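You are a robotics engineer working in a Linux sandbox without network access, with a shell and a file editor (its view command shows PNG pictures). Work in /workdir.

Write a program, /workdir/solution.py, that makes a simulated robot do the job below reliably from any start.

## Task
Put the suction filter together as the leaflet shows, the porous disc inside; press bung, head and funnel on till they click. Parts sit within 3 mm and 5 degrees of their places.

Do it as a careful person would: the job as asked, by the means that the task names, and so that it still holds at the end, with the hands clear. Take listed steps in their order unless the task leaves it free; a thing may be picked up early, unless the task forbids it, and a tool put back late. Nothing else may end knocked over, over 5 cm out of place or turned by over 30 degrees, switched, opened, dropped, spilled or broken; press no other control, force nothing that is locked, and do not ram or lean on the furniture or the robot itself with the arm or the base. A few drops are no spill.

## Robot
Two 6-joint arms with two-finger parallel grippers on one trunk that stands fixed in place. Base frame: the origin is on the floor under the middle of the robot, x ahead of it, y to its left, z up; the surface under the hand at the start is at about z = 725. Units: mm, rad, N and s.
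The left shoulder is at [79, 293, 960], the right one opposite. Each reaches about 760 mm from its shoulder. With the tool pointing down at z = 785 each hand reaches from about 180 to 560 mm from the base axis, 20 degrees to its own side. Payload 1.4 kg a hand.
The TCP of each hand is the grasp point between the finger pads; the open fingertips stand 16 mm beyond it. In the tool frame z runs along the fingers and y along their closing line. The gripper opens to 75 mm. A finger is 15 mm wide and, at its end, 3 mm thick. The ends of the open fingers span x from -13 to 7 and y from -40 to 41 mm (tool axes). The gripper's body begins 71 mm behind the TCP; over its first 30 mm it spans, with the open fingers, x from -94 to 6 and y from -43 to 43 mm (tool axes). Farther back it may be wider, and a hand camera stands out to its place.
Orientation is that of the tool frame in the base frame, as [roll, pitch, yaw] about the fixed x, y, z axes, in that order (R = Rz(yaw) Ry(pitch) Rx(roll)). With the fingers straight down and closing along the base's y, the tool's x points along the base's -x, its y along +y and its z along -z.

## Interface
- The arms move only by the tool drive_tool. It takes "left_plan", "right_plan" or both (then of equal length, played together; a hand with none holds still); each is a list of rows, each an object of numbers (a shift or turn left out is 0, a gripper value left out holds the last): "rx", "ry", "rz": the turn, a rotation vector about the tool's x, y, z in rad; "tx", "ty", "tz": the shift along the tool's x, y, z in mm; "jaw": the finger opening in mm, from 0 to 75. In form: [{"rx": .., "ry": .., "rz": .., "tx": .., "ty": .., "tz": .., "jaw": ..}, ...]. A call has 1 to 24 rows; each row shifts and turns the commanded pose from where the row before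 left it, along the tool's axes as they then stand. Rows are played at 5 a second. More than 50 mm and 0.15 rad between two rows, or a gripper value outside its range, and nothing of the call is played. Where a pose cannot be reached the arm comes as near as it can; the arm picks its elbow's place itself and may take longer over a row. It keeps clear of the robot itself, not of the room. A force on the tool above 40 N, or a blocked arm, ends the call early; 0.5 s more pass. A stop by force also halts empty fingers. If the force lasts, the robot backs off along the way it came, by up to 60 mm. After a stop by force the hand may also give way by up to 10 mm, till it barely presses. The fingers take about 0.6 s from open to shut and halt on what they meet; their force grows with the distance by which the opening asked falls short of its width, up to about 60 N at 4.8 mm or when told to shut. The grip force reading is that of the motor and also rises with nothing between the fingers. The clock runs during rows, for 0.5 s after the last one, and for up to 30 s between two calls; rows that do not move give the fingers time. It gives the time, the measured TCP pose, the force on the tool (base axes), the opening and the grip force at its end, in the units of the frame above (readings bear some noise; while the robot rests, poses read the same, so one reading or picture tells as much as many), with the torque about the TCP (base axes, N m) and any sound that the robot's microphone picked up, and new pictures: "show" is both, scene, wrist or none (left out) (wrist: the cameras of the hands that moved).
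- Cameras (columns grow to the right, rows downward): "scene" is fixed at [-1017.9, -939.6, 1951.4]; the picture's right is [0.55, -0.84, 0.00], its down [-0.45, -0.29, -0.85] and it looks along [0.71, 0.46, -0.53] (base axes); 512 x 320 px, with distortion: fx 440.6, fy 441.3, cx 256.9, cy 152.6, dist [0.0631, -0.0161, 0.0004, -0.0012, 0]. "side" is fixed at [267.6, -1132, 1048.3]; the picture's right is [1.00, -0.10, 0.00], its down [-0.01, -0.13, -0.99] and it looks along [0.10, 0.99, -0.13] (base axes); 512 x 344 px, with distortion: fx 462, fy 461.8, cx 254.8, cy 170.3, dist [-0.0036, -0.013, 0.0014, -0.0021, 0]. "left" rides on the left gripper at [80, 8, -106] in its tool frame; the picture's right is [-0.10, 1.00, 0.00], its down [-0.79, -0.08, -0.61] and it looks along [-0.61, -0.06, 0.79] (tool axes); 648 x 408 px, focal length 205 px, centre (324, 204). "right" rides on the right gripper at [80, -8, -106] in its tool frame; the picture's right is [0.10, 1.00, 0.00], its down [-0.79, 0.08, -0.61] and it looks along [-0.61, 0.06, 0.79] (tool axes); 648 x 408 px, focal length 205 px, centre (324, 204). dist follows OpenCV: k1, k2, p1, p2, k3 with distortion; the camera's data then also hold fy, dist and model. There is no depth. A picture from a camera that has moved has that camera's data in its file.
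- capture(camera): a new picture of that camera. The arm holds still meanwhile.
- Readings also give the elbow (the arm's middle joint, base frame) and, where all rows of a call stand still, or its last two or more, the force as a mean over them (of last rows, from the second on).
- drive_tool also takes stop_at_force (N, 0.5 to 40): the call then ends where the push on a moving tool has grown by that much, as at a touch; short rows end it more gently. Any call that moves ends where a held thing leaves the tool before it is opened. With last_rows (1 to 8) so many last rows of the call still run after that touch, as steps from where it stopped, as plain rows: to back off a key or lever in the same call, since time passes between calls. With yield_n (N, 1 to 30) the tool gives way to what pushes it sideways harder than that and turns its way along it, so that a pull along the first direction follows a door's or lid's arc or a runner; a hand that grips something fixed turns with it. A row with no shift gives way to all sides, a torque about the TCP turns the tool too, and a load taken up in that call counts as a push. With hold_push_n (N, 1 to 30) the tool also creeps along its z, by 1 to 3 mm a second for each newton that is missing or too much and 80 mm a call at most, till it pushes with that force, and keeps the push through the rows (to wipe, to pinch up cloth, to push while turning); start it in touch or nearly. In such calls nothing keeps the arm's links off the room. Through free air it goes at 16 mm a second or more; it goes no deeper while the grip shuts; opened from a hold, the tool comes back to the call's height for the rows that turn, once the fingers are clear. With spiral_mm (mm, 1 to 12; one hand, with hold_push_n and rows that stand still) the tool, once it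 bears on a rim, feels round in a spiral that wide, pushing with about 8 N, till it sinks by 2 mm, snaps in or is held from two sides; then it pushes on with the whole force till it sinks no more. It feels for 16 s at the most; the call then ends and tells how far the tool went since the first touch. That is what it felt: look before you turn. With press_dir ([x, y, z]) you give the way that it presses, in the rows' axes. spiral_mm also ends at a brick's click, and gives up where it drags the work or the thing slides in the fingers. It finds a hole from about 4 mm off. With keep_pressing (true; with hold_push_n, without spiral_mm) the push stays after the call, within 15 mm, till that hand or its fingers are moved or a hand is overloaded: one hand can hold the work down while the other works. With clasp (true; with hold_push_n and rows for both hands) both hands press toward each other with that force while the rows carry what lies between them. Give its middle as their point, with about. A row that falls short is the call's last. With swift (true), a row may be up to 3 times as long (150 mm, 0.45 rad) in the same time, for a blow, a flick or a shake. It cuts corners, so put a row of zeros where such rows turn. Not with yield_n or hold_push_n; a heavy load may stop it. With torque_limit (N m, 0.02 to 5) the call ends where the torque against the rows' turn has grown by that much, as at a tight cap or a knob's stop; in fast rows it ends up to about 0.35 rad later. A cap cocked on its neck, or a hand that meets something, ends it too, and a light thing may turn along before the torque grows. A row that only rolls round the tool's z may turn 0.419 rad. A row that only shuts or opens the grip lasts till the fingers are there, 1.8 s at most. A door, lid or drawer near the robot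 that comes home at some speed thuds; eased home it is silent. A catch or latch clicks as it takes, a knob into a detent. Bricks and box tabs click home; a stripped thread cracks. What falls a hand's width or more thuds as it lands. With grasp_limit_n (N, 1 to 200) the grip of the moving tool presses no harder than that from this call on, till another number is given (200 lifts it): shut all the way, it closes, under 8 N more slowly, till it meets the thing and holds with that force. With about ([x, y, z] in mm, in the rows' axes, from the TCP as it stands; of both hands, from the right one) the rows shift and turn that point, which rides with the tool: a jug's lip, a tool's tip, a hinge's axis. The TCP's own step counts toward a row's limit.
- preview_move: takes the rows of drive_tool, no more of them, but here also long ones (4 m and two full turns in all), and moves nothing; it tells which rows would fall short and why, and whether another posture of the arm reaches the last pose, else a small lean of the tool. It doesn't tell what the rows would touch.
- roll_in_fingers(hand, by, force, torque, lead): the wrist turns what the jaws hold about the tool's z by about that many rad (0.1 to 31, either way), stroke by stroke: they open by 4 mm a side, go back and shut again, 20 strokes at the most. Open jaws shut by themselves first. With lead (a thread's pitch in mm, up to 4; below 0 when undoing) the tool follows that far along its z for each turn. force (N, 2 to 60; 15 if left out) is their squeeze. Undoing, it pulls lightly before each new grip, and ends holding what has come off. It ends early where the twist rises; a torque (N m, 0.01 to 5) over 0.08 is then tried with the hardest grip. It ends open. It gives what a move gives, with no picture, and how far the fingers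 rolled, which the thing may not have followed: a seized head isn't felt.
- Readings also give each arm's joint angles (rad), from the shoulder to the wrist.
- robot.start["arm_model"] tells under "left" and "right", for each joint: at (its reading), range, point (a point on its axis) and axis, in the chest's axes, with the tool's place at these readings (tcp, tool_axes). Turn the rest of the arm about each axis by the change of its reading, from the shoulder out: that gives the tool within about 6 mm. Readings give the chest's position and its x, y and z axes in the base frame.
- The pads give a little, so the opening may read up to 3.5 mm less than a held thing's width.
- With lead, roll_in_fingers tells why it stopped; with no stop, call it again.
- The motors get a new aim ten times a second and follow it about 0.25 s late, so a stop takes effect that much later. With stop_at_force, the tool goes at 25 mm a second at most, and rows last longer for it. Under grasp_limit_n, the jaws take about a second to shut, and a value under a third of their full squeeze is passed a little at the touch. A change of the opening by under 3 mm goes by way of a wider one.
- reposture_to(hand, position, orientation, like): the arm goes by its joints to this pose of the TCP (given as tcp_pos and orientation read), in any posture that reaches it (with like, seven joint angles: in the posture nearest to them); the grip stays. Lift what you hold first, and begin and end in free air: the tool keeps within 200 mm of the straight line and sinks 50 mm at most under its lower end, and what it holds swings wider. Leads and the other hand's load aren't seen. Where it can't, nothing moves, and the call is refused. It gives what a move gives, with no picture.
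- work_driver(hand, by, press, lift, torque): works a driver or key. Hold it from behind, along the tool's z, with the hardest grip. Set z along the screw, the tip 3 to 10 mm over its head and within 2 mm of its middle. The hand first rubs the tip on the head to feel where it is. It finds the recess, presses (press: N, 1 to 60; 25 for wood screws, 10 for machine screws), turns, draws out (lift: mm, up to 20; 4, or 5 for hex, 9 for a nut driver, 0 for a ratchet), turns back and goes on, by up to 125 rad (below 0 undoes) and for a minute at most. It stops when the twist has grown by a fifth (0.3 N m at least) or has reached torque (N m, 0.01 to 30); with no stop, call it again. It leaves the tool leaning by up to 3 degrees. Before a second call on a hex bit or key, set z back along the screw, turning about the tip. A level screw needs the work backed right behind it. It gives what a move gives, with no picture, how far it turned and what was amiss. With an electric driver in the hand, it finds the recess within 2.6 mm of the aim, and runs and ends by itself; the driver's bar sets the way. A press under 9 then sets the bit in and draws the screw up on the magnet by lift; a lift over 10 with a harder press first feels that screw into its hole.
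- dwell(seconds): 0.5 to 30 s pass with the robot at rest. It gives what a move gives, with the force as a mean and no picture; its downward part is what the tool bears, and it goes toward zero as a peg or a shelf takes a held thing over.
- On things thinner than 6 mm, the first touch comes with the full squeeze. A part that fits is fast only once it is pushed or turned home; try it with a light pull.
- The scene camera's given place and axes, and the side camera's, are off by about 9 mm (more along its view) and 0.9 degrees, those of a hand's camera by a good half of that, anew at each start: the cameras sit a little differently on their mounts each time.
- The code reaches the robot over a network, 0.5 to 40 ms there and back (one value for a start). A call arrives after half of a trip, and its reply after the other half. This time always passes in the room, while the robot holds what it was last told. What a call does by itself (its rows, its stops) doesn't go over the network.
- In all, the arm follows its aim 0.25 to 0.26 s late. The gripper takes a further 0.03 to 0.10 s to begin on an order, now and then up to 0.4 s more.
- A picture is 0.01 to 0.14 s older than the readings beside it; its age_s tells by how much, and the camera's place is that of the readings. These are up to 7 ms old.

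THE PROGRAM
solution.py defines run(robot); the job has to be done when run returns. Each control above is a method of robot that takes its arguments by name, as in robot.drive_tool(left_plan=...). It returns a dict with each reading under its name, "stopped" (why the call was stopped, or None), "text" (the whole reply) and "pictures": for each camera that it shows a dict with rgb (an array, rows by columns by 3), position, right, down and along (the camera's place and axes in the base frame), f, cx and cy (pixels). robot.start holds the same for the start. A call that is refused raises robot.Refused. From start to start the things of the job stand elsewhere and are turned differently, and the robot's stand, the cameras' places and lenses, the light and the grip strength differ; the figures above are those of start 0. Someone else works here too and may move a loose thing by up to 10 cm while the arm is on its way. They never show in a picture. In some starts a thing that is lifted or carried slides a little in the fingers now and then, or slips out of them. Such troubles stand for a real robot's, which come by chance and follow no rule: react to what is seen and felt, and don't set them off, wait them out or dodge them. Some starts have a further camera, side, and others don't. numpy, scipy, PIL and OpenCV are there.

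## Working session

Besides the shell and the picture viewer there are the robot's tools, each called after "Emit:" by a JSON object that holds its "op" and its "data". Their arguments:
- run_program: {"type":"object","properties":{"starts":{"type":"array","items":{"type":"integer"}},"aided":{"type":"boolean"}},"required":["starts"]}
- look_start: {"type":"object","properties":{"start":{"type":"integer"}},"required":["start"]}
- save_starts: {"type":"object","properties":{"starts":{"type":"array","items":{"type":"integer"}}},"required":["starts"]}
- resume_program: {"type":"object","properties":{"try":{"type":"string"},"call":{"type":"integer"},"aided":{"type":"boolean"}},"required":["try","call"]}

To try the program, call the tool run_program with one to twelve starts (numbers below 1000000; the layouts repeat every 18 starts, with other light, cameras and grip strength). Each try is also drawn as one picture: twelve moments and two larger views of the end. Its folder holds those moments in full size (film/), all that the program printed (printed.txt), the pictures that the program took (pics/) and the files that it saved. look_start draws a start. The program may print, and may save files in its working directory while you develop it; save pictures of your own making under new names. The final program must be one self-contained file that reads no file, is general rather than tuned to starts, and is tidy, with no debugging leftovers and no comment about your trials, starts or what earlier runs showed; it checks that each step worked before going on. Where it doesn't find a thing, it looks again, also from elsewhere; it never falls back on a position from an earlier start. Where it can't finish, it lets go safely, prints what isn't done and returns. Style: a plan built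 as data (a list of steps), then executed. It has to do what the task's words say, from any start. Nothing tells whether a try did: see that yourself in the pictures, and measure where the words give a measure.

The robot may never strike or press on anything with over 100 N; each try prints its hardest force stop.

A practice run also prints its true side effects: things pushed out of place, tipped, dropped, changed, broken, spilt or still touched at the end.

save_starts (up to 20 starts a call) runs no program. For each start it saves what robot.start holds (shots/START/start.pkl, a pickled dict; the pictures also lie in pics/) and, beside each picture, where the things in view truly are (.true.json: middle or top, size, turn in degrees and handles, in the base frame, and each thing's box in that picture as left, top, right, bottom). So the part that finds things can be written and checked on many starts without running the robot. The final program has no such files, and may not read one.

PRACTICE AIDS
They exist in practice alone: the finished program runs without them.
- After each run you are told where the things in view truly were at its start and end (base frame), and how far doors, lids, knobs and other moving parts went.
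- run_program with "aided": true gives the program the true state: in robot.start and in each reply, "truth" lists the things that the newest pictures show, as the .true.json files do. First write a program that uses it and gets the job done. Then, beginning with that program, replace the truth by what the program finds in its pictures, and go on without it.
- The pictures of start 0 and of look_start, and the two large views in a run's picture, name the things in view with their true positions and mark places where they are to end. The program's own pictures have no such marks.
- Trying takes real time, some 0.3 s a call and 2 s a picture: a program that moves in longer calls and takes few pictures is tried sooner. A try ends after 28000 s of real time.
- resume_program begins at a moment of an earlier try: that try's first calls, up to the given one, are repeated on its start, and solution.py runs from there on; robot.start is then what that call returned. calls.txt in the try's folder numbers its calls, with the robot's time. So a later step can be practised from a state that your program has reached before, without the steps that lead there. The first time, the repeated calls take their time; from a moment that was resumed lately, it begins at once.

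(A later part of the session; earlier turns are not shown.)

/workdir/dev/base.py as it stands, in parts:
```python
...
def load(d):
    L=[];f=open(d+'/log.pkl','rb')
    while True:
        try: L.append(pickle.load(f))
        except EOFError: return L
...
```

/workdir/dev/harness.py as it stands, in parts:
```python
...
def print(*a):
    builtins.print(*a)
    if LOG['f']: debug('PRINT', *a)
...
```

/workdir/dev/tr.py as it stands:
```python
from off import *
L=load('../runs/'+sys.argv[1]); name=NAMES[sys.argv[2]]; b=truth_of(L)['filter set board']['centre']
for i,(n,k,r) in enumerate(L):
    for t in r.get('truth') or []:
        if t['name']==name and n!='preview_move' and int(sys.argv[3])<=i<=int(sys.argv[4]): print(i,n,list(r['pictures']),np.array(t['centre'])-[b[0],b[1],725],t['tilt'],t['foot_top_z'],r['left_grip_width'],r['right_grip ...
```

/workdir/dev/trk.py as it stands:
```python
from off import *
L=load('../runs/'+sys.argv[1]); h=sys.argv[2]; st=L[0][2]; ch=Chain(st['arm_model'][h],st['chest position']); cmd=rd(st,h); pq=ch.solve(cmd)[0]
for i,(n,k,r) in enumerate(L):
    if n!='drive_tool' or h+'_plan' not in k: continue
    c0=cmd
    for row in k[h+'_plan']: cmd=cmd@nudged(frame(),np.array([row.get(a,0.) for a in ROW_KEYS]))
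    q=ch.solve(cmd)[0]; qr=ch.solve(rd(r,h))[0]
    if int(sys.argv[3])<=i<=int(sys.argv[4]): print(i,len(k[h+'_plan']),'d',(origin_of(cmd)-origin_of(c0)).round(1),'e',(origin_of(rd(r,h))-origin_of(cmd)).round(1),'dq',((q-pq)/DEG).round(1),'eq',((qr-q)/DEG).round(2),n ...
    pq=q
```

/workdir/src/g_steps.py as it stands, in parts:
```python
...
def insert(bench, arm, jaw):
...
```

```bash
cd /workdir && ls runs | tail -5 && ls runs/010_start13 | head -50 && grep -v '\]   ' runs/010_start13/out.txt | head -80 && cd dev && python trk.py 010_start13 left 0 70; python trk.py 010_start13 right 0 70
```

```text
008_start7
008_start8
008_start9
009_start13
010_start13
calls.txt
d017_refit.jpg
d029_refit.jpg
d036_refit.jpg
d040_refit.jpg
d047_insert.jpg
d051_insert.jpg
d055_insert.jpg
d074_placed.jpg
d079_refit.jpg
d086_refit.jpg
d090_refit.jpg
film
film.png
log.pkl
out.txt
pics
printed.txt
solution.py
[12 22s] left True [-0.07 -0.03  0.07  0.09 -0.11  0.16]
[12 22s] left True [ 0.02  0.03 -0.02 -0.14  0.13  0.01]
[12 22s] left True [ 0.05 -0.01 -0.06  0.03 -0.07 -0.16]
[12 22s] right True [-0.05 -0.13 -0.01  0.49 -0.09  0.08]
[12 22s] right True [ 0.06 -0.01 -0.03  0.11  0.12  0.08]
[12 22s] right True [ 0.    0.1   0.05 -0.49  0.   -0.12]
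[12 22s] detected bung 0.71
[12 22s] found bung [ 77.56 227.4   23.3 ] tilt 0.3 [-0.07  0.34] true [ 77. 227.  22.] tilt 0 @12
[12 22s] detected lid 0.87
[12 22s] found lid [ -80.25 -154.86   23.39] tilt 1.2 [-1.16 -0.  ] true [ -79. -155.   22.] tilt 0 @12
[12 22s] detected head 0.82
[12 22s] found head [-113.52  -60.05   37.66] tilt 1.7 [-1.69  0.12] true [-113.  -60.   36.] tilt 0 @12
[12 22s] detected funnel 0.85
[12 22s] found funnel [ 15.68 117.98  48.  ] tilt 0.2 [-0.21 -0.1 ] true [ 17. 118.  45.] tilt 0 @12
[12 22s] detected disc 0.76
[12 22s] found disc [-133.26  146.92   10.66] tilt 13.7 [-13.59   0.05] true [-133.  147.   10.] tilt 13 @12
[12 22s] move bung 0 lean 15.0 grasp 9 costs 1.0 1.6 2.6 direct [ 2.6  21.81]
[13 22s] route right 115.0 0 123.4 46
[15 33s] route left 115.0 0 58.6 34
[17 37s] refit 0.90 bung [ 77.56 227.11  22.52] tilt 0.0 [-0.  0.] true [ 77. 227.  22.] tilt 0 @17
[19 38s] route left 0.0 0 35.7 8
[24 42s] PRINT The bung is no longer where it was.
[24 42s] PRINT Trying again, as something has been moved.
[26 44s] detected bung 0.81
[26 44s] found bung [ 11.15 192.01  24.46] tilt 0.7 [-0.17  0.67] true [ 12. 191.  22.] tilt 0 @26
[26 44s] move bung 0 lean 15.0 grasp 9 costs 1.7 1.6 3.3 direct [3.27  inf]
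[27 44s] route left 115.0 0 26.2 43
[29 48s] refit 0.77 bung [ 11.73 191.32  22.52] tilt 0.0 [-0.  0.] true [ 12. 191.  22.] tilt 0 @29
[31 49s] route left 0.0 0 31.9 8
[36 54s] refit 0.66 bung [ 11.76 191.53  22.54] tilt 0.0 [-0.    0.01] true [ 12. 191.  22.] tilt 0 @36
[40 57s] refit 0.58 bung [ 11.82 191.59  22.57] tilt 0.0 [-0.    0.01] true [ 12. 191.  22.] tilt 0 @40
[42 59s] gripped 42.5 44 52.5
[44 61s] held 0.52 [-1.06 -0.75  0.29 -0.07  0.76 -0.47] 42.5
[44 61s] held bung [  9.48 192.33  37.85] tilt 0.5 [-0.44  0.31] true [ 10. 192.  37.] tilt 0 @44
[45 61s] route left 140.0 0 15.2 52
[47 66s] held 0.66 [ 0.64  0.43 -0.17  0.25 -0.26 -0.13] 42.5
[47 66s] held bung [ 26.63  -1.15 105.37] tilt 0.9 [0.89 0.31] true [ 27.  -1. 105.] tilt 1 @47
[47 66s] base foot [24.93 -0.72 37.01] tilt 0.0 [-0.  0.] true [27.  0. 37.] tilt 0 @47
[51 70s] held 0.68 [ 0.04  0.16 -0.01  0.28 -0.05 -0.29] 42.5
[51 70s] held bung [28.34 -2.06 88.71] tilt 0.6 [-0.62  0.17] true [29. -1. 88.] tilt 0 @51
[51 70s] base foot [25.01 -1.2  37.03] tilt 0.0 [-0.  0.] true [27.  0. 37.] tilt 0 @51
[55 73s] held 0.69 [ 0.37  0.14 -0.09  0.13 -0.14 -0.15] 42.5
[55 73s] held bung [25.21 -1.09 85.87] tilt 0.2 [0.23 0.06] true [26.  0. 85.] tilt 0 @55
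[55 73s] base foot [25.04 -1.11 37.03] tilt 0.0 [-0.  0.] true [27.  0. 37.] tilt 0 @55
[59 77s] press 10.666666666666668 [-1.25  0.53 10.81] [ 0.04 -0.01] [ 1.62 -0.86  0.61] [0.02, 0.02, -0.03]
[60 78s] press 5.333333333333334 [-1.22  0.46  7.49] [ 0.04 -0.01] [0.02 0.26 1.21] [0.02, 0.07, 0.02]
[61 80s] press 0.0 [-0.52  0.17  1.45] [-0.2  -0.25] [-1.76  2.1   1.58] [-0.02, 0.04, -0.02]
[62 81s] press -2.0 [-0.59  0.1   1.05] [-0.23 -0.3 ] [-2.4   2.87  2.78] [0.0, 0.02, -0.02]
[63 82s] press -4.0 [-0.81  0.03  0.23] [-0.19 -0.34] [0.07 1.33 6.22] [-0.04, 0.09, -0.05]
[64 83s] press -6.0 [-0.93  0.1  -0.16] [-0.15 -0.28] [ 1.77  0.58 10.74] [-0.1, 0.17, -0.04]
[65 84s] press -8.0 [-0.64  0.43 -0.45] [-0.13 -0.16] [ 1.21  0.32 12.68] [-0.12, 0.21, -0.03]
[66 86s] press -10.0 [-0.89  0.28 -0.96] [-0.04 -0.23] [-0.79  2.54 13.6 ] [-0.13, 0.18, -0.02]
[67 87s] press -12.0 [-1.13  0.24 -1.36] [-0.13 -0.16] [-0.72  2.28 17.12] [-0.16, 0.22, -0.05]
[68 88s] press -14.0 [-1.06  0.5  -1.64] [-0.22 -0.09] [-0.38  0.9  19.88] [-0.11, 0.22, -0.05]
[69 89s] press -16.0 [-0.86  0.8  -2.14] [-0.23 -0.09] [-0.59  1.21 21.56] [-0.08, 0.27, -0.05]
[69 89s] time: 88.8
left_tcp_pos: [450.7, -12.0, 806.6]
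left_orientation: [-3.138, 0.267, 2.513]
left_wrist_force: [-0.9, 0.5, 22.0]
left_mean force: [-0.59, 1.21, 21.56]
left_ft_torque: [-0.08, 0.27, -0.05]
left_grip_width: 42.5
left_grip_force: 52.7
left_joint angles: [0.674, 0.951, 0.0, 1.115, 0.81, 1.58, 0.044]
left_elbow: [244.0, 154.1, 1112.8]
right_tcp_pos: [213.9, -408.8, 982.5]
right_orientation: [-3.07, 0.104, 3.116]
right_wrist_force: [0.2, -1.0, -0.3]
right_mean force: [0.54, -0.03, 0.15]
right_ft_torque: [-0.05, 0.04, -0.05]
right_grip_width: 74.9
right_grip_force: 0.0
right_joint angles: [-0.494, -0.291, 0.0, 2.053, 1.255, 1.587, -0.466]
right_elbow: [11.0, -272.9, 1212.9]
left joints allow a turn about the tool's z of: [2.094, -2.094]
chest position: [-0.3, 0.1, 960.0]
chest axes: [[1.0, 0.0, 0.0004], [0.0, 1.0, -0.0001], [-0.0004, 0.0001, 1.0]]
[70 90s] eased [0.1 1.2 5.7]
[72 91s] route left 0.0 0 7.3 10
[74 93s] placed bung [24.49 -0.3  66.76] tilt 0.2 [0.06 0.24] true [25.  0. 66.] tilt 0 @74
2 4 d [-11.6  92.2 -61.7] e [-3.3 -1.5  2.2] dq [-16.1  -4.   18.9 -14.4  -0.4 -20.6] eq [ 0.28  0.32 -0.65  1.51  0.36  1.58] [ 3. -1. -0.]
3 2 d [0. 0. 0.] e [-1.2 -0.   1.2] dq [0. 0. 0. 0. 0. 0.] eq [ 0.14  0.15 -0.36  0.69  0.37  0.53] [ 2. -1. -0.]
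4 4 d [-58.5  90.6  37.7] e [1.2 1.2 0.2] dq [-22.7 -13.6   4.5   4.3  -2.6 -18. ] eq [ 0.18 -0.06  0.01 -0.49  0.79  1.43] [ 1.  0. -1.]
8 9 d [  70.5 -293.9  -24.1] e [-1.2 -0.3  2.6] dq [ 58.4  17.9 -13.5 -11.2   5.6  42.1] eq [-0.08  0.21 -0.85  1.05 -0.69 -0.88] [-1.  1. -1.]
9 2 d [0. 0. 0.] e [-0.7 -0.5  2.4] dq [0. 0. 0. 0. 0. 0.] eq [-0.09  0.17 -0.76  0.85 -0.54 -0.39] [ 1. -1.  0.]
10 9 d [-73.6 293.1  24.4] e [1.  0.1 0.2] dq [-58.3 -18.8  14.2  11.1  -5.  -41.3] eq [ 0.27 -0.23  0.15 -0.5   0.68  1.71] [-2. -0. -1.]
16 11 d [ 240.8 -191.  -141.7] e [-4.4  1.5  1.5] dq [ 35.   47.7 -29.5 -27.3  -0.6  17.7] eq [ 0.07 -0.36  0.19  1.03  0.24 -0.66] [-3. -0.  0.]
17 2 d [0. 0. 0.] e [-1.7  0.8  1.1] dq [0. 0. 0. 0. 0. 0.] eq [ 0.07 -0.24  0.12  0.41  0.21 -0.48] [-2.  1.  2.]
18 1 d [0. 0. 0.] e [-0.7  0.9  1.2] dq [0. 0. 0. 0. 0. 0.] eq [ 0.02 -0.14 -0.07  0.38  0.22 -0.41] [-2.  0.  0.]
20 1 d [  7.1   6.1 -27.8] e [-5.1 -0.7  2.4] dq [-0.7  3.2  1.2 -4.8  0.9  1. ] eq [ 0.04 -0.43  0.12  1.26 -0.62 -0.68] [0. 0. 1.]
21 4 d [  4.8   1.5 -35.7] e [-3.2 -1.1  3.4] dq [-0.1  3.8  2.1 -6.7  0.7  0.3] eq [ 0.06 -0.65  0.3   0.74 -0.5  -0.35] [-1. -1.  1.]
22 1 d [-2.5  0.2 -1.2] e [-2.  -0.5  2.4] dq [ 0.   0.1  0.1  0.4 -0.1 -0.3] eq [ 0.07 -0.69  0.68 -0.06 -0.13 -0.04] [-1. -0.  1.]
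23 1 d [-1.2 -0.6  1.1] e [ 1.3 -0.4  1.3] dq [-0.   0.  -0.4  0.8 -0.4 -0.3] eq [ 0.04 -0.33  0.33 -0.56  0.08  0.11] [-2.  0.  0.]
24 2 d [0. 0. 0.] e [ 1.1 -0.4  1.3] dq [0. 0. 0. 0. 0. 0.] eq [ 0.04 -0.33  0.31 -0.5   0.09  0.12] [-4.  0.  1.]
25 1 d [0. 0. 0.] e [ 1.1 -0.6  1.3] dq [0. 0. 0. 0. 0. 0.] eq [ 0.07 -0.32  0.3  -0.49  0.1   0.14] [-2.  0.  0.]
28 11 d [-67.8 -28.2  63. ] e [ 0.9  2.3 -0.6] dq [  5.7 -15.7  11.   12.9 -11.8 -53.9] eq [-0.18 -0.    0.17 -0.46  0.57  1.1 ] [-1.  0. -1.]
29 2 d [0. 0. 0.] e [ 1.1  2.2 -0.3] dq [0. 0. 0. 0. 0. 0.] eq [-0.17  0.04  0.01 -0.22  0.51  0.53] [-2.  1. -1.]
30 1 d [0. 0. 0.] e [ 1.   2.  -0.1] dq [0. 0. 0. 0. 0. 0.] eq [-0.14  0.02  0.   -0.2   0.51  0.56] [ 3. -1. -0.]
32 1 d [ -1.5  -6.3 -25. ] e [-3.1  2.4  2.5] dq [ 1.   2.5  2.2 -4.7  0.1 -0. ] eq [-0.04 -0.42  0.05  0.97  0.44  0.44] [ 0. -0.  1.]
33 4 d [  3.3  -2.1 -37.3] e [-2.3  2.2  3.2] dq [ 0.1  4.4  2.3 -7.5 -0.1  0.2] eq [-0.07 -0.58  0.15  0.82  0.36  0.31] [ 1. -0.  1.]
34 1 d [-1.2  0.6 -0.7] e [-1.2  1.6  1.4] dq [-0.   0.   0.1  0.1  0.1  0.1] eq [-0.06 -0.41  0.35  0.1   0.28  0.2 ] [-0. -1.  0.]
35 1 d [-1.1  0.6  1.8] e [2.3 0.1 1.6] dq [-0.  -0.2 -0.2  0.7  0.1  0.1] eq [-0.02 -0.21 -0.05 -0.29  0.22  0.12] [-2.  1.  1.]
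36 2 d [0. 0. 0.] e [1.4 0.3 1.7] dq [0. 0. 0. 0. 0. 0.] eq [ 0.01 -0.27  0.02 -0.15  0.26  0.11] [-3.  1.  1.]
37 2 d [ -3.1   1.8 -10.6] e [-0.6 -0.   2.2] dq [-0.1  1.2  0.9 -1.5  0.1  0.2] eq [ 0.08 -0.32 -0.04  0.46  0.11 -0.04] [-0.  0.  1.]
38 1 d [ 2.1  0.3 -0.5] e [-0.9 -0.6  2.5] dq [-0.1  0.1  0.1 -0.6  0.2  0.2] eq [ 0.12 -0.37 -0.03  0.54 -0.03 -0.19] [1. 1. 1.]
39 1 d [ 0.3  0.6 -0.2] e [-1.2 -0.6  1.8] dq [-0.   0.  -0.  -0.1  0.1  0.1] eq [ 0.08 -0.3   0.03  0.46 -0.18 -0.36] [-2.  0.  2.]
40 2 d [0. 0. 0.] e [-1.2 -0.6  1.7] dq [0. 0. 0. 0. 0. 0.] eq [ 0.08 -0.29  0.05  0.41 -0.17 -0.24] [-2. -0.  1.]
41 1 d [0.5 1.1 0.4] e [-1.  -0.2  1.7] dq [-0.1 -0.  -0.1  0.1  0.1  0. ] eq [-0.04 -0.3   0.08  0.39 -0.31 -0.41] [-1. -1. -0.]
42 1 d [0. 0. 0.] e [-0.1 -0.4  1.3] dq [0. 0. 0. 0. 0. 0.] eq [-0.03 -0.32  0.23 -0.07 -0.25 -0.28] [-0.  0.  3.]
43 3 d [-0.7 -0.2 20.3] e [ 0.1 -0.5 -3.3] dq [ 0.1 -2.4 -1.3  4.   0.1  0. ] eq [-0.04  0.3   0.37 -0.83 -0.26 -0.17] [ 0. -0. -2.]
44 2 d [0. 0. 0.] e [-1.1 -0.1 -3.2] dq [0. 0. 0. 0. 0. 0.] eq [-0.04  0.3   0.32 -0.47 -0.25 -0.13] [ 1. -0. -1.]
46 14 d [  18.  -194.    61.5] e [-2.6  0.2  4. ] dq [ 20.6  16.5 -44.4  19.6  12.1  60.1] eq [-0.01  0.05 -1.04  1.62 -0.67 -0.56] [-1. -0.  1.]
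47 2 d [0. 0. 0.] e [-0.9 -1.1  3.8] dq [0. 0. 0. 0. 0. 0.] eq [-0.02  0.03 -0.93  1.   -0.64 -0.31] [ 1. -1.  1.]
48 4 d [ -2.2   0.3 -16.8] e [-4.5  1.8 -2.4] dq [ 0.4 -0.6  5.  -4.9  0.9  0.2] eq [-0.05  0.21  0.09  0.89 -0.68 -0.29] [ 3. -2.  1.]
49 2 d [ 3.4 -3.   6.3] e [-2.8  2.1 -3.1] dq [ 0.  -0.3 -0.8  0.   0.  -0. ] eq [-0.11  0.14  0.37  0.33 -0.39 -0.1 ] [ 4. -3. -0.]
50 1 d [-1.6 -0.3  0.6] e [-0.4 -0.4 -1.8] dq [ 0.1  0.1 -0.3  0.6 -0.3 -0.2] eq [ 0.03  0.1   0.24 -0.3  -0.08  0.05] [ 0.  1. -1.]
51 2 d [0. 0. 0.] e [-0.3 -0.4 -1.7] dq [0. 0. 0. 0. 0. 0.] eq [ 0.03  0.12  0.18 -0.26 -0.08  0.04] [-0. -1. -1.]
52 2 d [-3.2  0.7 -5.1] e [-0.6  1.4 -0.9] dq [ 0.1  0.1  1.  -0.5 -0.2  0.1] eq [-0.08 -0.04  0.26  0.03 -0.01 -0.11] [-1. -0. -1.]
53 1 d [ 0.3 -1.8 -0.8] e [-0.3  1.9  0.7] dq [ 0.1  0.2 -0.1 -0.3 -0.1  0.2] eq [-0.1  -0.13  0.06  0.32  0.05 -0.3 ] [-3.  2. -0.]
54 1 d [-0.3 -0.4 -1.6] e [-0.3  1.9  2.1] dq [ 0.   0.1  0.2 -0.3 -0.1  0.2] eq [-0.06 -0.23 -0.08  0.55  0.14 -0.42] [-0.  1.  1.]
55 2 d [0. 0. 0.] e [-0.4  1.8  2.1] dq [0. 0. 0. 0. 0. 0.] eq [-0.05 -0.23 -0.07  0.55  0.14 -0.41] [-1.  1. -0.]
56 1 d [-0.4 -0.2 -4.3] e [-1.7  2.6 -0.5] dq [ 0.1 -0.   1.  -1.2  0.2  0.1] eq [-0.1  -0.19  0.43  0.27 -0.03 -0.3 ] [-0.  0. -1.]
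57 1 d [ 1.2 -0.8  2.6] e [1.  0.1 1.7] dq [ 0.  -0.1 -0.5  0.3  0.2 -0.1] eq [-0.11 -0.09 -0.19  0.09 -0.15 -0.16] [-3.  3. -1.]
58 1 d [-2.7  2.5 -2.2] e [1.3 0.2 0.7] dq [ 0.  -0.1  0.6  0.2  0.1 -0.1] eq [-0.21 -0.03 -0.09 -0.09 -0.31 -0.1 ] [ 2. -1. -1.]
59 5 d [-0.4 -0.2 -5.4] e [0.2 0.8 0.8] dq [ 0.1  0.3  0.7 -1.   0.2  0.1] eq [-0.19 -0.35  0.47 -0.29 -0.34 -0.15] [ 2. -0.  1.]
60 5 d [-0.1 -0.  -5.3] e [0.2 0.8 2.8] dq [ 0.   0.3  0.6 -1.   0.   0. ] eq [-0.19 -0.45  0.19  0.1  -0.34 -0.14] [ 0. -0.  1.]
61 5 d [-0.1 -0.  -5.3] e [0.8 0.3 2.2] dq [ 0.   0.3  0.6 -0.9  0.   0. ] eq [-0.07 -0.26 -0.01  0.06  0.   -0.14] [-2.  3.  2.]
62 3 d [-0. -0. -2.] e [0.7 0.2 3.7] dq [ 0.   0.1  0.2 -0.3  0.   0. ] eq [-0.03 -0.36 -0.18  0.34  0.07 -0.16] [-2.  2.  3.]
63 3 d [-0. -0. -2.] e [0.5 0.1 4.9] dq [ 0.   0.1  0.2 -0.3  0.   0. ] eq [-0.01 -0.41 -0.38  0.65  0.08 -0.09] [-2.  1.  8.]
64 3 d [-0. -0. -2.] e [0.5 0.2 6.5] dq [ 0.   0.1  0.2 -0.3  0.   0. ] eq [-0.04 -0.56 -0.46  0.88  0.01 -0.11] [ 1.  0. 10.]
65 3 d [-0. -0. -2.] e [0.8 0.6 8.2] dq [ 0.   0.1  0.2 -0.3  0.   0. ] eq [-0.13 -0.76 -0.48  1.04 -0.1  -0.09] [ 2.  0. 14.]
66 3 d [-0. -0. -2.] e [0.6 0.4 9.7] dq [ 0.   0.1  0.2 -0.3  0.   0. ] eq [-0.11 -0.75 -0.86  1.52 -0.1  -0.07] [ 0.  1. 14.]
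67 3 d [-0. -0. -2.] e [ 0.3  0.4 11.3] dq [ 0.   0.1  0.2 -0.3  0.   0. ] eq [-0.09 -1.07 -0.62  1.49 -0.08 -0.05] [-2.  4. 16.]
68 3 d [-0. -0. -2.] e [ 0.3  0.7 13. ] dq [ 0.   0.2  0.2 -0.3  0.   0. ] eq [-0.11 -1.38 -0.42  1.49 -0.09 -0.07] [ 0.  1. 20.]
69 3 d [-0. -0. -2.] e [ 0.6  1.1 14.5] dq [ 0.   0.2  0.2 -0.3  0.   0. ] eq [-0.16 -1.51 -0.53  1.73 -0.1  -0.12] [-1.  0. 22.]
70 4 d [-0.8  0.9 13.7] e [ 1.8 -0.4  3.3] dq [ 0.  -1.5 -0.4  1.8  0.2 -0. ] eq [-0.19 -0.28 -0.22  0.06 -0.3  -0.09] [0. 1. 6.]
1 10 d [  -7.9 -336.7   20.1] e [-0.9 -1.5 -1.5] dq [-67.1 -22.   18.8  -1.   -2.5 -66.4] eq [-0.04  0.02  0.37 -0.42  0.9   1.48] [-2.  0. -1.]
5 5 d [ 56.9 153.6 -36.3] e [-2.1 -1.2  0.5] dq [34.2 13.7 -5.  -4.5  1.3 27.6] eq [-0.26 -0.41  0.38  0.12 -0.51 -1.44] [-2. -0. -1.]
6 2 d [0. 0. 0.] e [-1.   0.3  0.6] dq [0. 0. 0. 0. 0. 0.] eq [-0.03 -0.24  0.14  0.06 -0.39 -0.65] [-3.  0.  0.]
7 5 d [ -57.6 -153.    36.7] e [ 0.6 -1.  -2.6] dq [-34.  -14.    5.2   4.5  -0.9 -26.8] eq [ 0.11  0.25  0.41 -0.72  0.79  1.62] [ 0.  0. -1.]
11 10 d [ 71.1 332.8 -23.9] e [-3.9  0.5 -1.5] dq [ 63.4  23.2 -20.2  -9.8   6.   45.8] eq [ 0.3  -0.54  1.05 -0.53 -0.55 -0.74] [-2. -1. -1.]
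12 2 d [0. 0. 0.] e [-3.   0.5 -1.5] dq [0. 0. 0. 0. 0. 0.] eq [ 0.29 -0.43  0.9  -0.51 -0.27 -0.35] [-2. -3. -2.]
14 12 d [-115.9 -342.4   26.8] e [ 1.1  0.2 -0.4] dq [-68.8 -33.2  27.5  10.3  -4.1 -50.5] eq [ 0.64 -0.03  0.16 -0.45  0.92  1.72] [ 2. -0.  2.]
26 1 d [0. 0. 0.] e [-0.3 -0.1 -0.8] dq [0. 0. 0. 0. 0. 0.] eq [ 0.32 -0.16  0.33 -0.31  0.63  0.71] [ 1. -1. -0.]
```

View /workdir/start0/pics/000_scene.png

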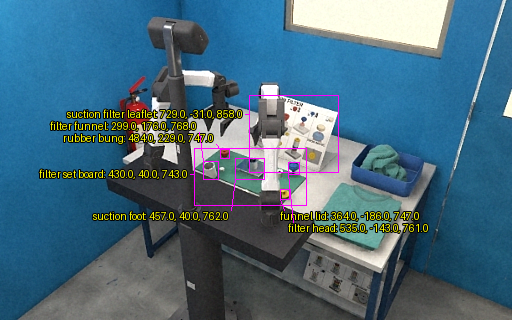

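```bash
cd /workdir && sed -n '1,3p;60,72p' runs/010_start13/calls.txt | cut -c1-200 && cat > solution.py <<'EOF'
import numpy as np
from scipy.spatial.transform import Rotation
def run(robot):
    r = robot.start
    for i in range(14):
        R = Rotation.from_euler('xyz', r['left_orientation']).as_matrix()
        t = R.T @ [0, 0, -1.5]
        r = robot.drive_tool(left_plan=[dict(tx=t[0], ty=t[1], tz=t[2])] + [{'tx': 0}] * 3)
        tr = [x for x in r.get('truth') or [] if x['name'] == 'rubber bung']
        extra = [l for l in r['text'].split('\n') if not l.startswith(('left', 'right', 'chest', 'time'))]
        print(r['left_tcp_pos'], r.get('left_mean force'), r['left_grip_width'], r['stopped'], extra, tr and tr[0]['centre'])
        if extra or r['stopped']:
            print([k for k in r])
            break
EOF
```

```text
1 3.4 s drive_tool
2 4.7 s drive_tool
3 5.6 s drive_tool
60 78.4 s drive_tool
61 79.9 s drive_tool
62 81.0 s drive_tool
63 82.1 s drive_tool
64 83.2 s drive_tool
65 84.4 s drive_tool
66 85.5 s drive_tool
67 86.6 s drive_tool
68 87.7 s drive_tool
69 88.8 s drive_tool
70 90.1 s drive_tool
71 91.4 s drive_tool
72 91.4 s preview_move
```

Emit:
{"op": "resume_program", "data": {"try": "010_start13", "call": 69, "aided": true}}

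```text
start 13: the program ran to its end; ended at 107 s after 14 calls; force stops 0; side effects: filter foot is still touched; filter bung is still touched; picture: runs/011_start13/film.png
truly, at the start (base frame, mm): porous disc middle [297.0, 137.0, 735.0], turned 133.0 degrees; funnel lid middle [351.0, -165.0, 747.0], turned -143.0 degrees; rubber bung middle [507.0, 217.0, 747.0], turned 104.0 degrees; filter head middle [317.0, -70.0, 761.0], turned -163.0 degrees; filter funnel middle [447.0, 108.0, 770.0], turned 77.0 degrees; filter set board middle [430.0, -10.0, 743.0], turned -90.0 degrees; suction foot middle [457.0, -10.0, 762.0], turned -90.0 degrees
truly, at the end (base frame, mm): porous disc middle [297.0, 137.0, 735.0], turned 132.0 degrees; funnel lid middle [351.0, -165.0, 747.0], turned -143.0 degrees; rubber bung middle [455.0, -11.0, 790.0], turned 153.0 degrees; filter head middle [317.0, -70.0, 761.0], turned -163.0 degrees; filter funnel middle [447.0, 108.0, 770.0], turned 77.0 degrees; suction foot middle [457.0, -10.0, 762.0], turned -90.0 degrees; filter set board middle [430.0, -10.0, 743.0], turned -90.0 degrees; suction filter leaflet middle [740.0, -31.0, 858.0], turned -95.0 degrees; folded teal t-shirt middle [424.0, -569.0, 754.0], turned -89.0 degrees; folded teal t-shirt middle [441.0, -564.0, 734.0], turned -91.0 degrees; sieve set board middle [655.0, -10.0, 424.0], turned -90.0 degrees
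truly, parts that move: brown sample box left lid wing turns from 90 (shut) to 0 (open) degrees: 0 at the start, 0 to 0 on the way, 0 at the end
[450.3, -12.1, 806.5] [-0.8, 2.0, 22.86] 42.5 None [] [455.0, -10.0, 790.0]
[450.4, -12.2, 805.8] [-3.53, 4.33, 24.65] 42.5 None [] [455.0, -10.0, 790.0]
[450.4, -11.9, 805.7] [-1.31, 2.68, 25.69] 42.5 None [] [455.0, -10.0, 790.0]
[450.3, -12.2, 805.5] [-3.54, 4.77, 26.54] 42.5 None [] [455.0, -10.0, 790.0]
[449.1, -11.2, 804.2] [-2.59, 3.4, 27.91] 42.5 None [] [455.0, -11.0, 790.0]
[448.9, -11.1, 803.0] [-2.75, 3.22, 28.47] 42.5 None [] [455.0, -11.0, 790.0]
[448.5, -10.9, 801.9] [-2.28, 3.7, 29.08] 42.5 None [] [455.0, -11.0, 790.0]
[447.7, -10.7, 800.4] [-2.16, 3.85, 29.6] 42.5 None [] [455.0, -11.0, 790.0]
[447.4, -10.3, 798.8] [-2.47, 3.39, 30.33] 42.5 None [] [455.0, -11.0, 790.0]
[447.5, -10.1, 798.4] [-4.06, 4.34, 31.17] 42.5 None [] [455.0, -11.0, 790.0]
[447.7, -10.0, 798.0] [-4.13, 3.78, 33.21] 42.5 None [] [455.0, -11.0, 790.0]
[447.5, -10.3, 797.7] [-5.91, 5.83, 34.51] 42.5 None [] [455.0, -11.0, 790.0]
[447.6, -10.1, 797.5] [-3.29, 3.56, 36.97] 42.5 None [] [455.0, -11.0, 790.0]
[447.4, -10.0, 797.4] [-5.85, 6.02, 37.43] 42.5 None [] [455.0, -11.0, 790.0]
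```

```bash
cd /workdir/dev && cat > txt.py <<'EOF'
import sys
from base import load
L=load('../runs/'+sys.argv[1]); keys=set()
for i,(n,k,r) in enumerate(L):
    new=set(r)-keys; keys|=set(r)
    ex=[l for l in r['text'].split('\n') if not l.startswith(('left', 'right', 'chest', 'time'))]
    if n!='preview_move' and (ex or new) and i: print(i,n,new,[e[:200] for e in ex])
EOF
python txt.py 010_start13 | head -40; cat ../runs/010_start13/printed.txt | tail -20; python tr.py 010_start13 bung 55 125 | awk '{print $1,$4,$5,$6,$7,$8,$9,$10}' | uniq -f1 | head -40
```

```text
1 drive_tool {"right joints allow a turn about the tool's z of"} []
2 drive_tool {"left joints allow a turn about the tool's z of"} []
3 drive_tool {'left_mean force', 'right_mean force'} []
Trying again, as no hand can get at the head.
Trying again, as no hand can get at the head.
Trying again, as no hand can get at the head.
Trying again, as no hand can get at the head.
Trying again, as no hand can get at the head.
Trying again, as no hand can get at the head.
Traceback (most recent call last):
  File "solution.py", line 1417, in g
    try: f(LOG['rec'])
         ~^^^^^^^^^^^^
  File "solution.py", line 1374, in run
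    fit(bench, part)
    ~~~^^^^^^^^^^^^^
  File "solution.py", line 1367, in fit
    raise Setback(f"the {part.name} could not be fitted")
<run_path>.Setback: the head could not be fitted
55 [26. 0. 85.] 0 [796.0, 825.0] 42.5
56 [24. 0. 78.] 0 [788.0, 818.0] 42.5
57 [28. -3. 83.] 1 [793.0, 823.0] 42.5
58 [25. -1. 79.] 0 [790.0, 819.0] 42.5
59 [24. 0. 75.] 0 [785.0, 814.0] 42.5
60 [24. 0. 72.] 0 [782.0, 812.0] 42.5
61 [25. 0. 66.] 1 [776.0, 806.0] 42.5
62 [25. 0. 66.] 1 [776.0, 805.0] 42.5
63 [25. 0. 65.] 1 [775.0, 805.0] 42.5
70 [25. 0. 65.] 0 [775.0, 805.0] 42.5
71 [25. 0. 66.] 0 [776.0, 805.0] 61.6
99 [25. 0. 66.] 0 [776.0, 805.0] 74.5
```

```bash
cd /workdir && ls v shots | head -80; ls runs/011_start13 runs/011_start13/film; python - <<'EOF'
import sys; sys.path.insert(0,'dev')
from base import load
L=load('runs/010_start13')
for t in L[74][2]['truth']: print(t)
EOF
```

```text
shots:
0
1
10
11
12
13
14
15
16
17
18
19
2
20
21
22
23
24
25
26
27
28
29
3
30
31
32
33
34
35
36
37
38
39
4
5
6
7
8
9

v:
a.png
b.png
c.png
d.png
runs/011_start13:
calls.txt
film
film.png
printed.txt
solution.py

runs/011_start13/film:
00_0s.png
01_13s.png
02_18s.png
03_36s.png
04_47s.png
05_53s.png
06_65s.png
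07_71s.png
08_82s.png
09_93s.png
10_98s.png
11_107s.png
{'name': 'porous disc', 'centre': [297.0, 137.0, 735.0], 'size': [40.0, 40.0, 12.0], 'yaw': 133.0, 'tilt': 13, 'foot_top_z': [723.0, 747.0]}
{'name': 'funnel lid', 'centre': [351.0, -165.0, 747.0], 'size': [58.0, 58.0, 28.0], 'yaw': -143.0, 'tilt': 0, 'foot_top_z': [733.0, 761.0]}
{'name': 'rubber bung', 'centre': [455.0, -10.0, 791.0], 'size': [44.0, 42.0, 29.0], 'yaw': 153.0, 'tilt': 0, 'foot_top_z': [776.0, 805.0]}
{'name': 'filter head', 'centre': [317.0, -70.0, 761.0], 'size': [56.0, 56.0, 56.0], 'yaw': -163.0, 'tilt': 0, 'foot_top_z': [733.0, 789.0]}
{'name': 'filter funnel', 'centre': [447.0, 108.0, 770.0], 'size': [56.0, 56.0, 75.0], 'yaw': 77.0, 'tilt': 0, 'foot_top_z': [733.0, 808.0]}
{'name': 'suction foot', 'centre': [457.0, -10.0, 762.0], 'size': [140.0, 104.0, 58.0], 'yaw': -90.0, 'tilt': 0, 'foot_top_z': [733.0, 791.0]}
{'name': 'filter set board', 'centre': [430.0, -10.0, 743.0], 'size': [500.0, 230.0, 36.0], 'yaw': -90.0, 'tilt': 0, 'foot_top_z': [725.0, 761.0]}
{'name': 'suction filter leaflet', 'centre': [740.0, -31.0, 858.0], 'size': [420.0, 193.0, 265.0], 'yaw': -95.0, 'tilt': 0, 'foot_top_z': [725.0, 990.0]}
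{'name': 'folded teal t-shirt', 'centre': [424.0, -569.0, 754.0], 'size': [286.0, 372.0, 20.0], 'yaw': -89.0, 'tilt': 0, 'foot_top_z': [745.0, 764.0]}
{'name': 'folded teal t-shirt', 'centre': [441.0, -564.0, 734.0], 'size': [286.0, 372.0, 20.0], 'yaw': -91.0, 'tilt': 0, 'foot_top_z': [721.0, 747.0]}
```

View /workdir/runs/011_start13/film.png

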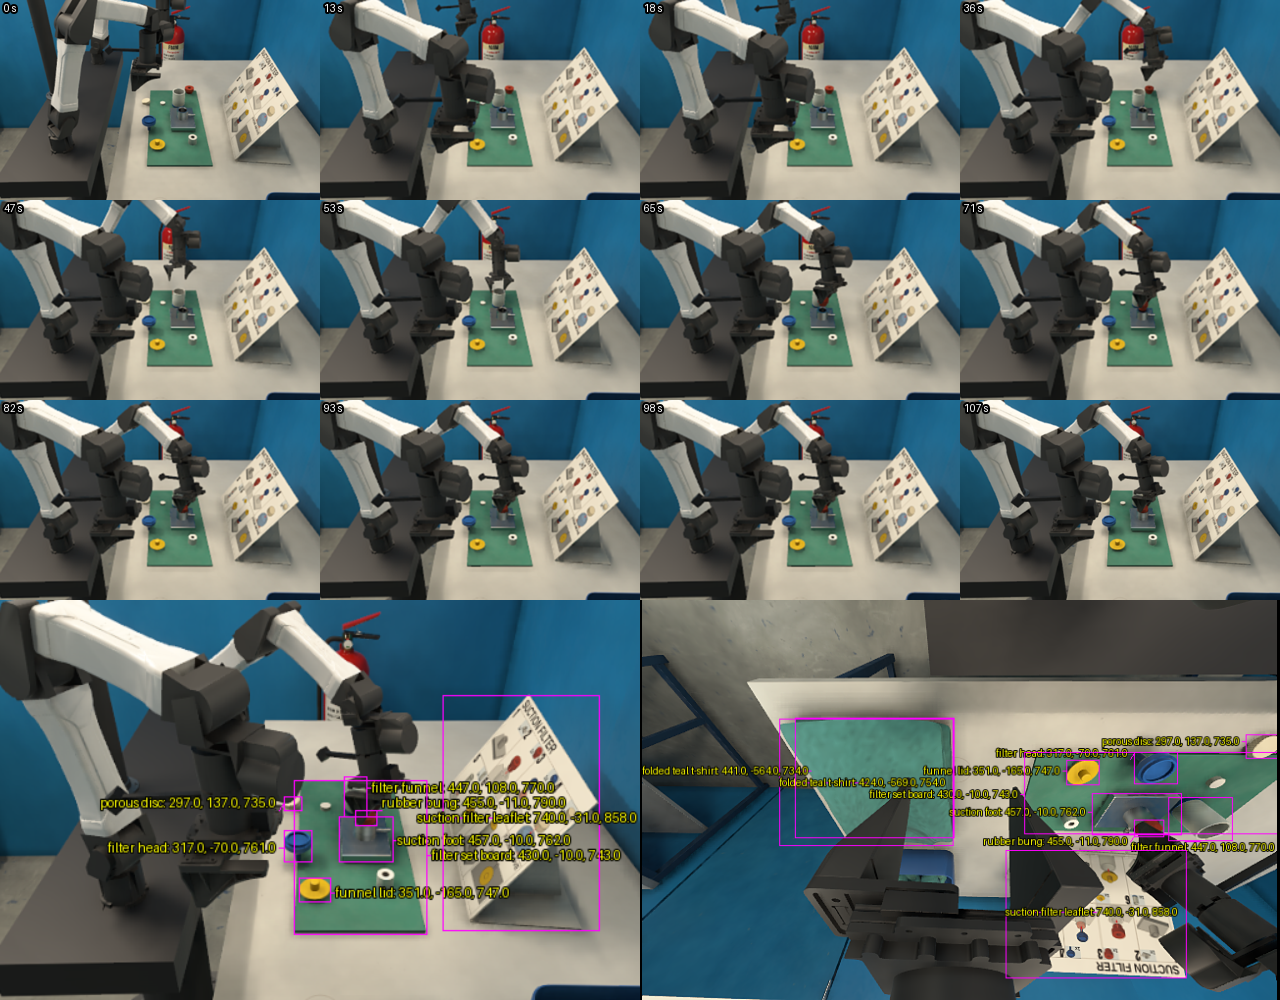

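```bash
cd /workdir && ls runs/010_start13/pics | tr '\n' ' ' | cut -c1-1500; python - <<'EOF'
import cv2,glob
fs=sorted(glob.glob('runs/010_start13/pics/*left.png'))
print(fs)
EOF
```

```text
000_left.json 000_left.png 000_right.json 000_right.png 000_scene.json 000_scene.png 000_side.json 000_side.png 003_left.json 003_left.png 007_right.json 007_right.png 011_left.json 011_left.png 015_right.json 015_right.png 022_left.json 022_left.png 030_left.json 030_left.png 036_left.json 036_left.png 044_left.json 044_left.png 048_left.json 048_left.png 053_left.json 053_left.png 057_left.json 057_left.png 061_left.json 061_left.png 066_left.json 066_left.png 088_left.json 088_left.png 095_right.json 095_right.png 102_right.json 102_right.png 107_right.json 107_right.png 113_right.json 113_right.png 116_right.json 116_right.png 124_left.json 124_left.png 
['runs/010_start13/pics/000_left.png', 'runs/010_start13/pics/003_left.png', 'runs/010_start13/pics/011_left.png', 'runs/010_start13/pics/022_left.png', 'runs/010_start13/pics/030_left.png', 'runs/010_start13/pics/036_left.png', 'runs/010_start13/pics/044_left.png', 'runs/010_start13/pics/048_left.png', 'runs/010_start13/pics/053_left.png', 'runs/010_start13/pics/057_left.png', 'runs/010_start13/pics/061_left.png', 'runs/010_start13/pics/066_left.png', 'runs/010_start13/pics/088_left.png', 'runs/010_start13/pics/124_left.png']
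```

```bash
cd /workdir && python - <<'EOF'
import cv2,numpy as np
def crop(f,box,s):
    im=cv2.imread(f)[::-1,::-1]; x0,y0,x1,y1=box
    return cv2.resize(np.ascontiguousarray(im[y0:y1,x0:x1]),None,fx=s,fy=s,interpolation=cv2.INTER_CUBIC)
a=crop('runs/010_start13/pics/088_left.png',(0,0,648,408),2)
cv2.imwrite('v/a.png',a)
EOF
ls runs | tr '\n' ' '
```

```text
002_start0 003_start0 003_start11 003_start3 004_start11 004_start13 004_start14 004_start3 006_start14 006_start3 007_start3 008_start0 008_start1 008_start10 008_start12 008_start15 008_start2 008_start4 008_start5 008_start6 008_start7 008_start8 008_start9 009_start13 010_start13 011_start13 
```

View /workdir/v/a.png

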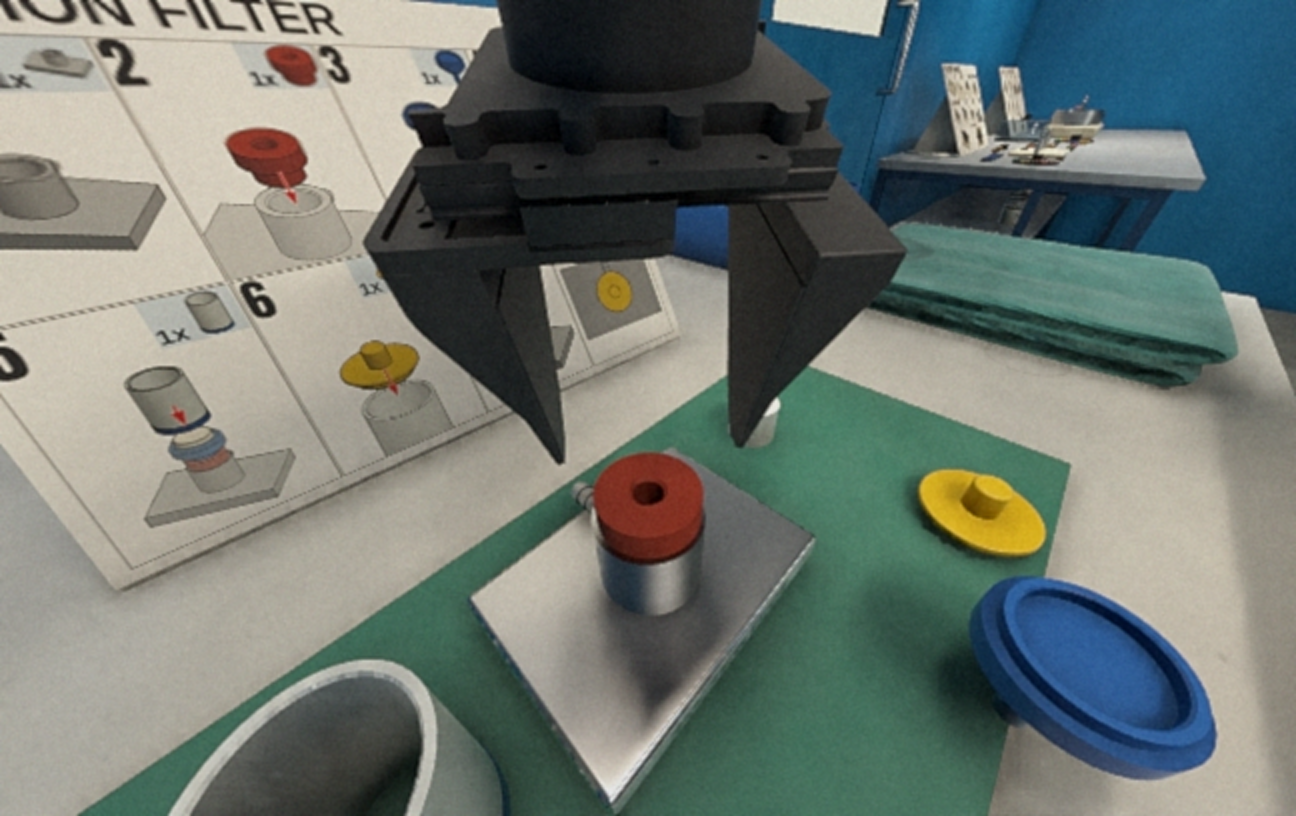

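```bash
cd /workdir && cat > solution.py <<'EOF'
import numpy as np
from scipy.spatial.transform import Rotation
def run(robot):
    r = robot.start
    R = Rotation.from_euler('xyz', r['left_orientation']).as_matrix()
    at = 0
    for goal in (8, -3, 8, -6, 8, -10, 8, -16, 8, -22, 8, 14):
        n = int(abs(goal - at) // 3 + 1)
        t = R.T @ [0, 0, (goal - at) / n]; at = goal
        r = robot.drive_tool(left_plan=[dict(tx=t[0], ty=t[1], tz=t[2])] * n + [{'tx': 0}] * 3)
        tr = [x for x in r.get('truth') or [] if x['name'] == 'rubber bung']
        extra = [l for l in r['text'].split('\n') if not l.startswith(('left', 'right', 'chest', 'time'))]
        print(goal, r['left_tcp_pos'], r.get('left_mean force'), r['stopped'], extra, tr and (tr[0]['centre'], tr[0]['foot_top_z']))
EOF
```

```text
(no output)
```

Emit:
{"op": "resume_program", "data": {"try": "010_start13", "call": 61, "aided": true}}

```text
start 13: the program ran to its end; ended at 109 s after 12 calls; force stops 0; side effects: filter bung is still touched; picture: runs/012_start13/film.png
truly, at the start (base frame, mm): porous disc middle [297.0, 137.0, 735.0], turned 133.0 degrees; funnel lid middle [351.0, -165.0, 747.0], turned -143.0 degrees; rubber bung middle [507.0, 217.0, 747.0], turned 104.0 degrees; filter head middle [317.0, -70.0, 761.0], turned -163.0 degrees; filter funnel middle [447.0, 108.0, 770.0], turned 77.0 degrees; filter set board middle [430.0, -10.0, 743.0], turned -90.0 degrees; suction foot middle [457.0, -10.0, 762.0], turned -90.0 degrees
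truly, at the end (base frame, mm): porous disc middle [297.0, 137.0, 735.0], turned 133.0 degrees; funnel lid middle [351.0, -165.0, 747.0], turned -143.0 degrees; rubber bung middle [454.0, -10.0, 795.0], turned 153.0 degrees; filter head middle [317.0, -70.0, 761.0], turned -163.0 degrees; filter funnel middle [447.0, 108.0, 770.0], turned 77.0 degrees; suction foot middle [457.0, -10.0, 762.0], turned -90.0 degrees; filter set board middle [430.0, -10.0, 743.0], turned -90.0 degrees; suction filter leaflet middle [740.0, -31.0, 858.0], turned -95.0 degrees; folded teal t-shirt middle [424.0, -569.0, 754.0], turned -89.0 degrees; folded teal t-shirt middle [441.0, -564.0, 734.0], turned -91.0 degrees; sieve set board middle [655.0, -10.0, 424.0], turned -90.0 degrees
truly, parts that move: brown sample box left lid wing turns from 90 (shut) to 0 (open) degrees: 0 at the start, 0 to 0 on the way, 0 at the end
8 [451.6, -12.7, 814.6] [-0.23, 0.52, -1.07] None [] ([455.0, -10.0, 794.0], [779.0, 809.0])
-3 [451.0, -12.4, 809.4] [-2.73, 2.7, 3.52] None [] ([455.0, -10.0, 790.0], [775.0, 805.0])
8 [451.1, -12.7, 813.3] [-0.29, 0.62, -2.04] None [] ([454.0, -10.0, 792.0], [778.0, 807.0])
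-6 [450.9, -12.2, 808.8] [2.1, -0.43, 11.07] None [] ([455.0, -10.0, 790.0], [775.0, 805.0])
8 [451.2, -13.0, 813.3] [-0.77, 1.42, -1.57] None [] ([455.0, -10.0, 792.0], [777.0, 807.0])
-10 [450.5, -12.0, 807.6] [-0.34, 1.88, 14.4] None [] ([455.0, -10.0, 790.0], [775.0, 805.0])
8 [451.5, -13.2, 814.1] [-1.04, 1.55, -1.25] None [] ([455.0, -11.0, 793.0], [778.0, 808.0])
-16 [450.3, -11.8, 806.7] [-0.33, 1.62, 21.9] None [] ([455.0, -10.0, 790.0], [775.0, 805.0])
8 [451.3, -13.0, 815.5] [-2.3, 2.17, -1.05] None [] ([455.0, -11.0, 795.0], [780.0, 810.0])
-22 [449.2, -11.5, 804.7] [-1.18, 3.08, 27.23] None ['heard: snap'] ([455.0, -10.0, 790.0], [775.0, 804.0])
8 [451.7, -12.8, 813.7] [0.88, -0.55, -1.32] None ['heard: pop'] ([455.0, -11.0, 792.0], [778.0, 807.0])
14 [451.1, -12.7, 817.1] [0.92, 0.44, -2.26] None [] ([454.0, -10.0, 795.0], [781.0, 810.0])
```

```bash
cd /workdir && cat > solution.py <<'EOF'
import numpy as np
from scipy.spatial.transform import Rotation
def run(robot):
    r = robot.start
    R = Rotation.from_euler('xyz', r['left_orientation']).as_matrix()
    S = {'at': 0}
    def go(goal, jaw=None, pace=3, **k):
        n = int(abs(goal - S['at']) // pace + 1)
        t = R.T @ [0, 0, (goal - S['at']) / n]; S['at'] = goal
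        r = robot.drive_tool(left_plan=[dict(tx=t[0], ty=t[1], tz=t[2], **({} if jaw is None else {'jaw': jaw}))] * n + [{'tx': 0}] * 4, **k)
        tr = [x for x in r.get('truth') or [] if x['name'] == 'rubber bung']
        extra = [l for l in r['text'].split('\n') if not l.startswith(('left', 'right', 'chest', 'time'))]
        print(goal, r['left_tcp_pos'], r.get('left_mean force'), r['left_grip_force'], r['stopped'] or '', extra or '', {k: r[k] for k in r if 'hear' in k or 'sound' in k} or '', tr and tr[0]['foot_top_z'])
        return extra
    go(0, 0, grasp_limit_n=200)
    for g in range(-12, -30, -2):
        if go(g): break
    for g in (-10, -4, 0, 2, 3, 4, 5, 6, 7, 8, 10, 12):
        if go(g): break
    go(0); go(0, 60); go(22); go(22, 26)
    for g in (10, 4, 0, -3, -5, -7, -9, -11, -13, -15):
        if go(g): break
    go(25)
EOF
```

```text
(no output)
```

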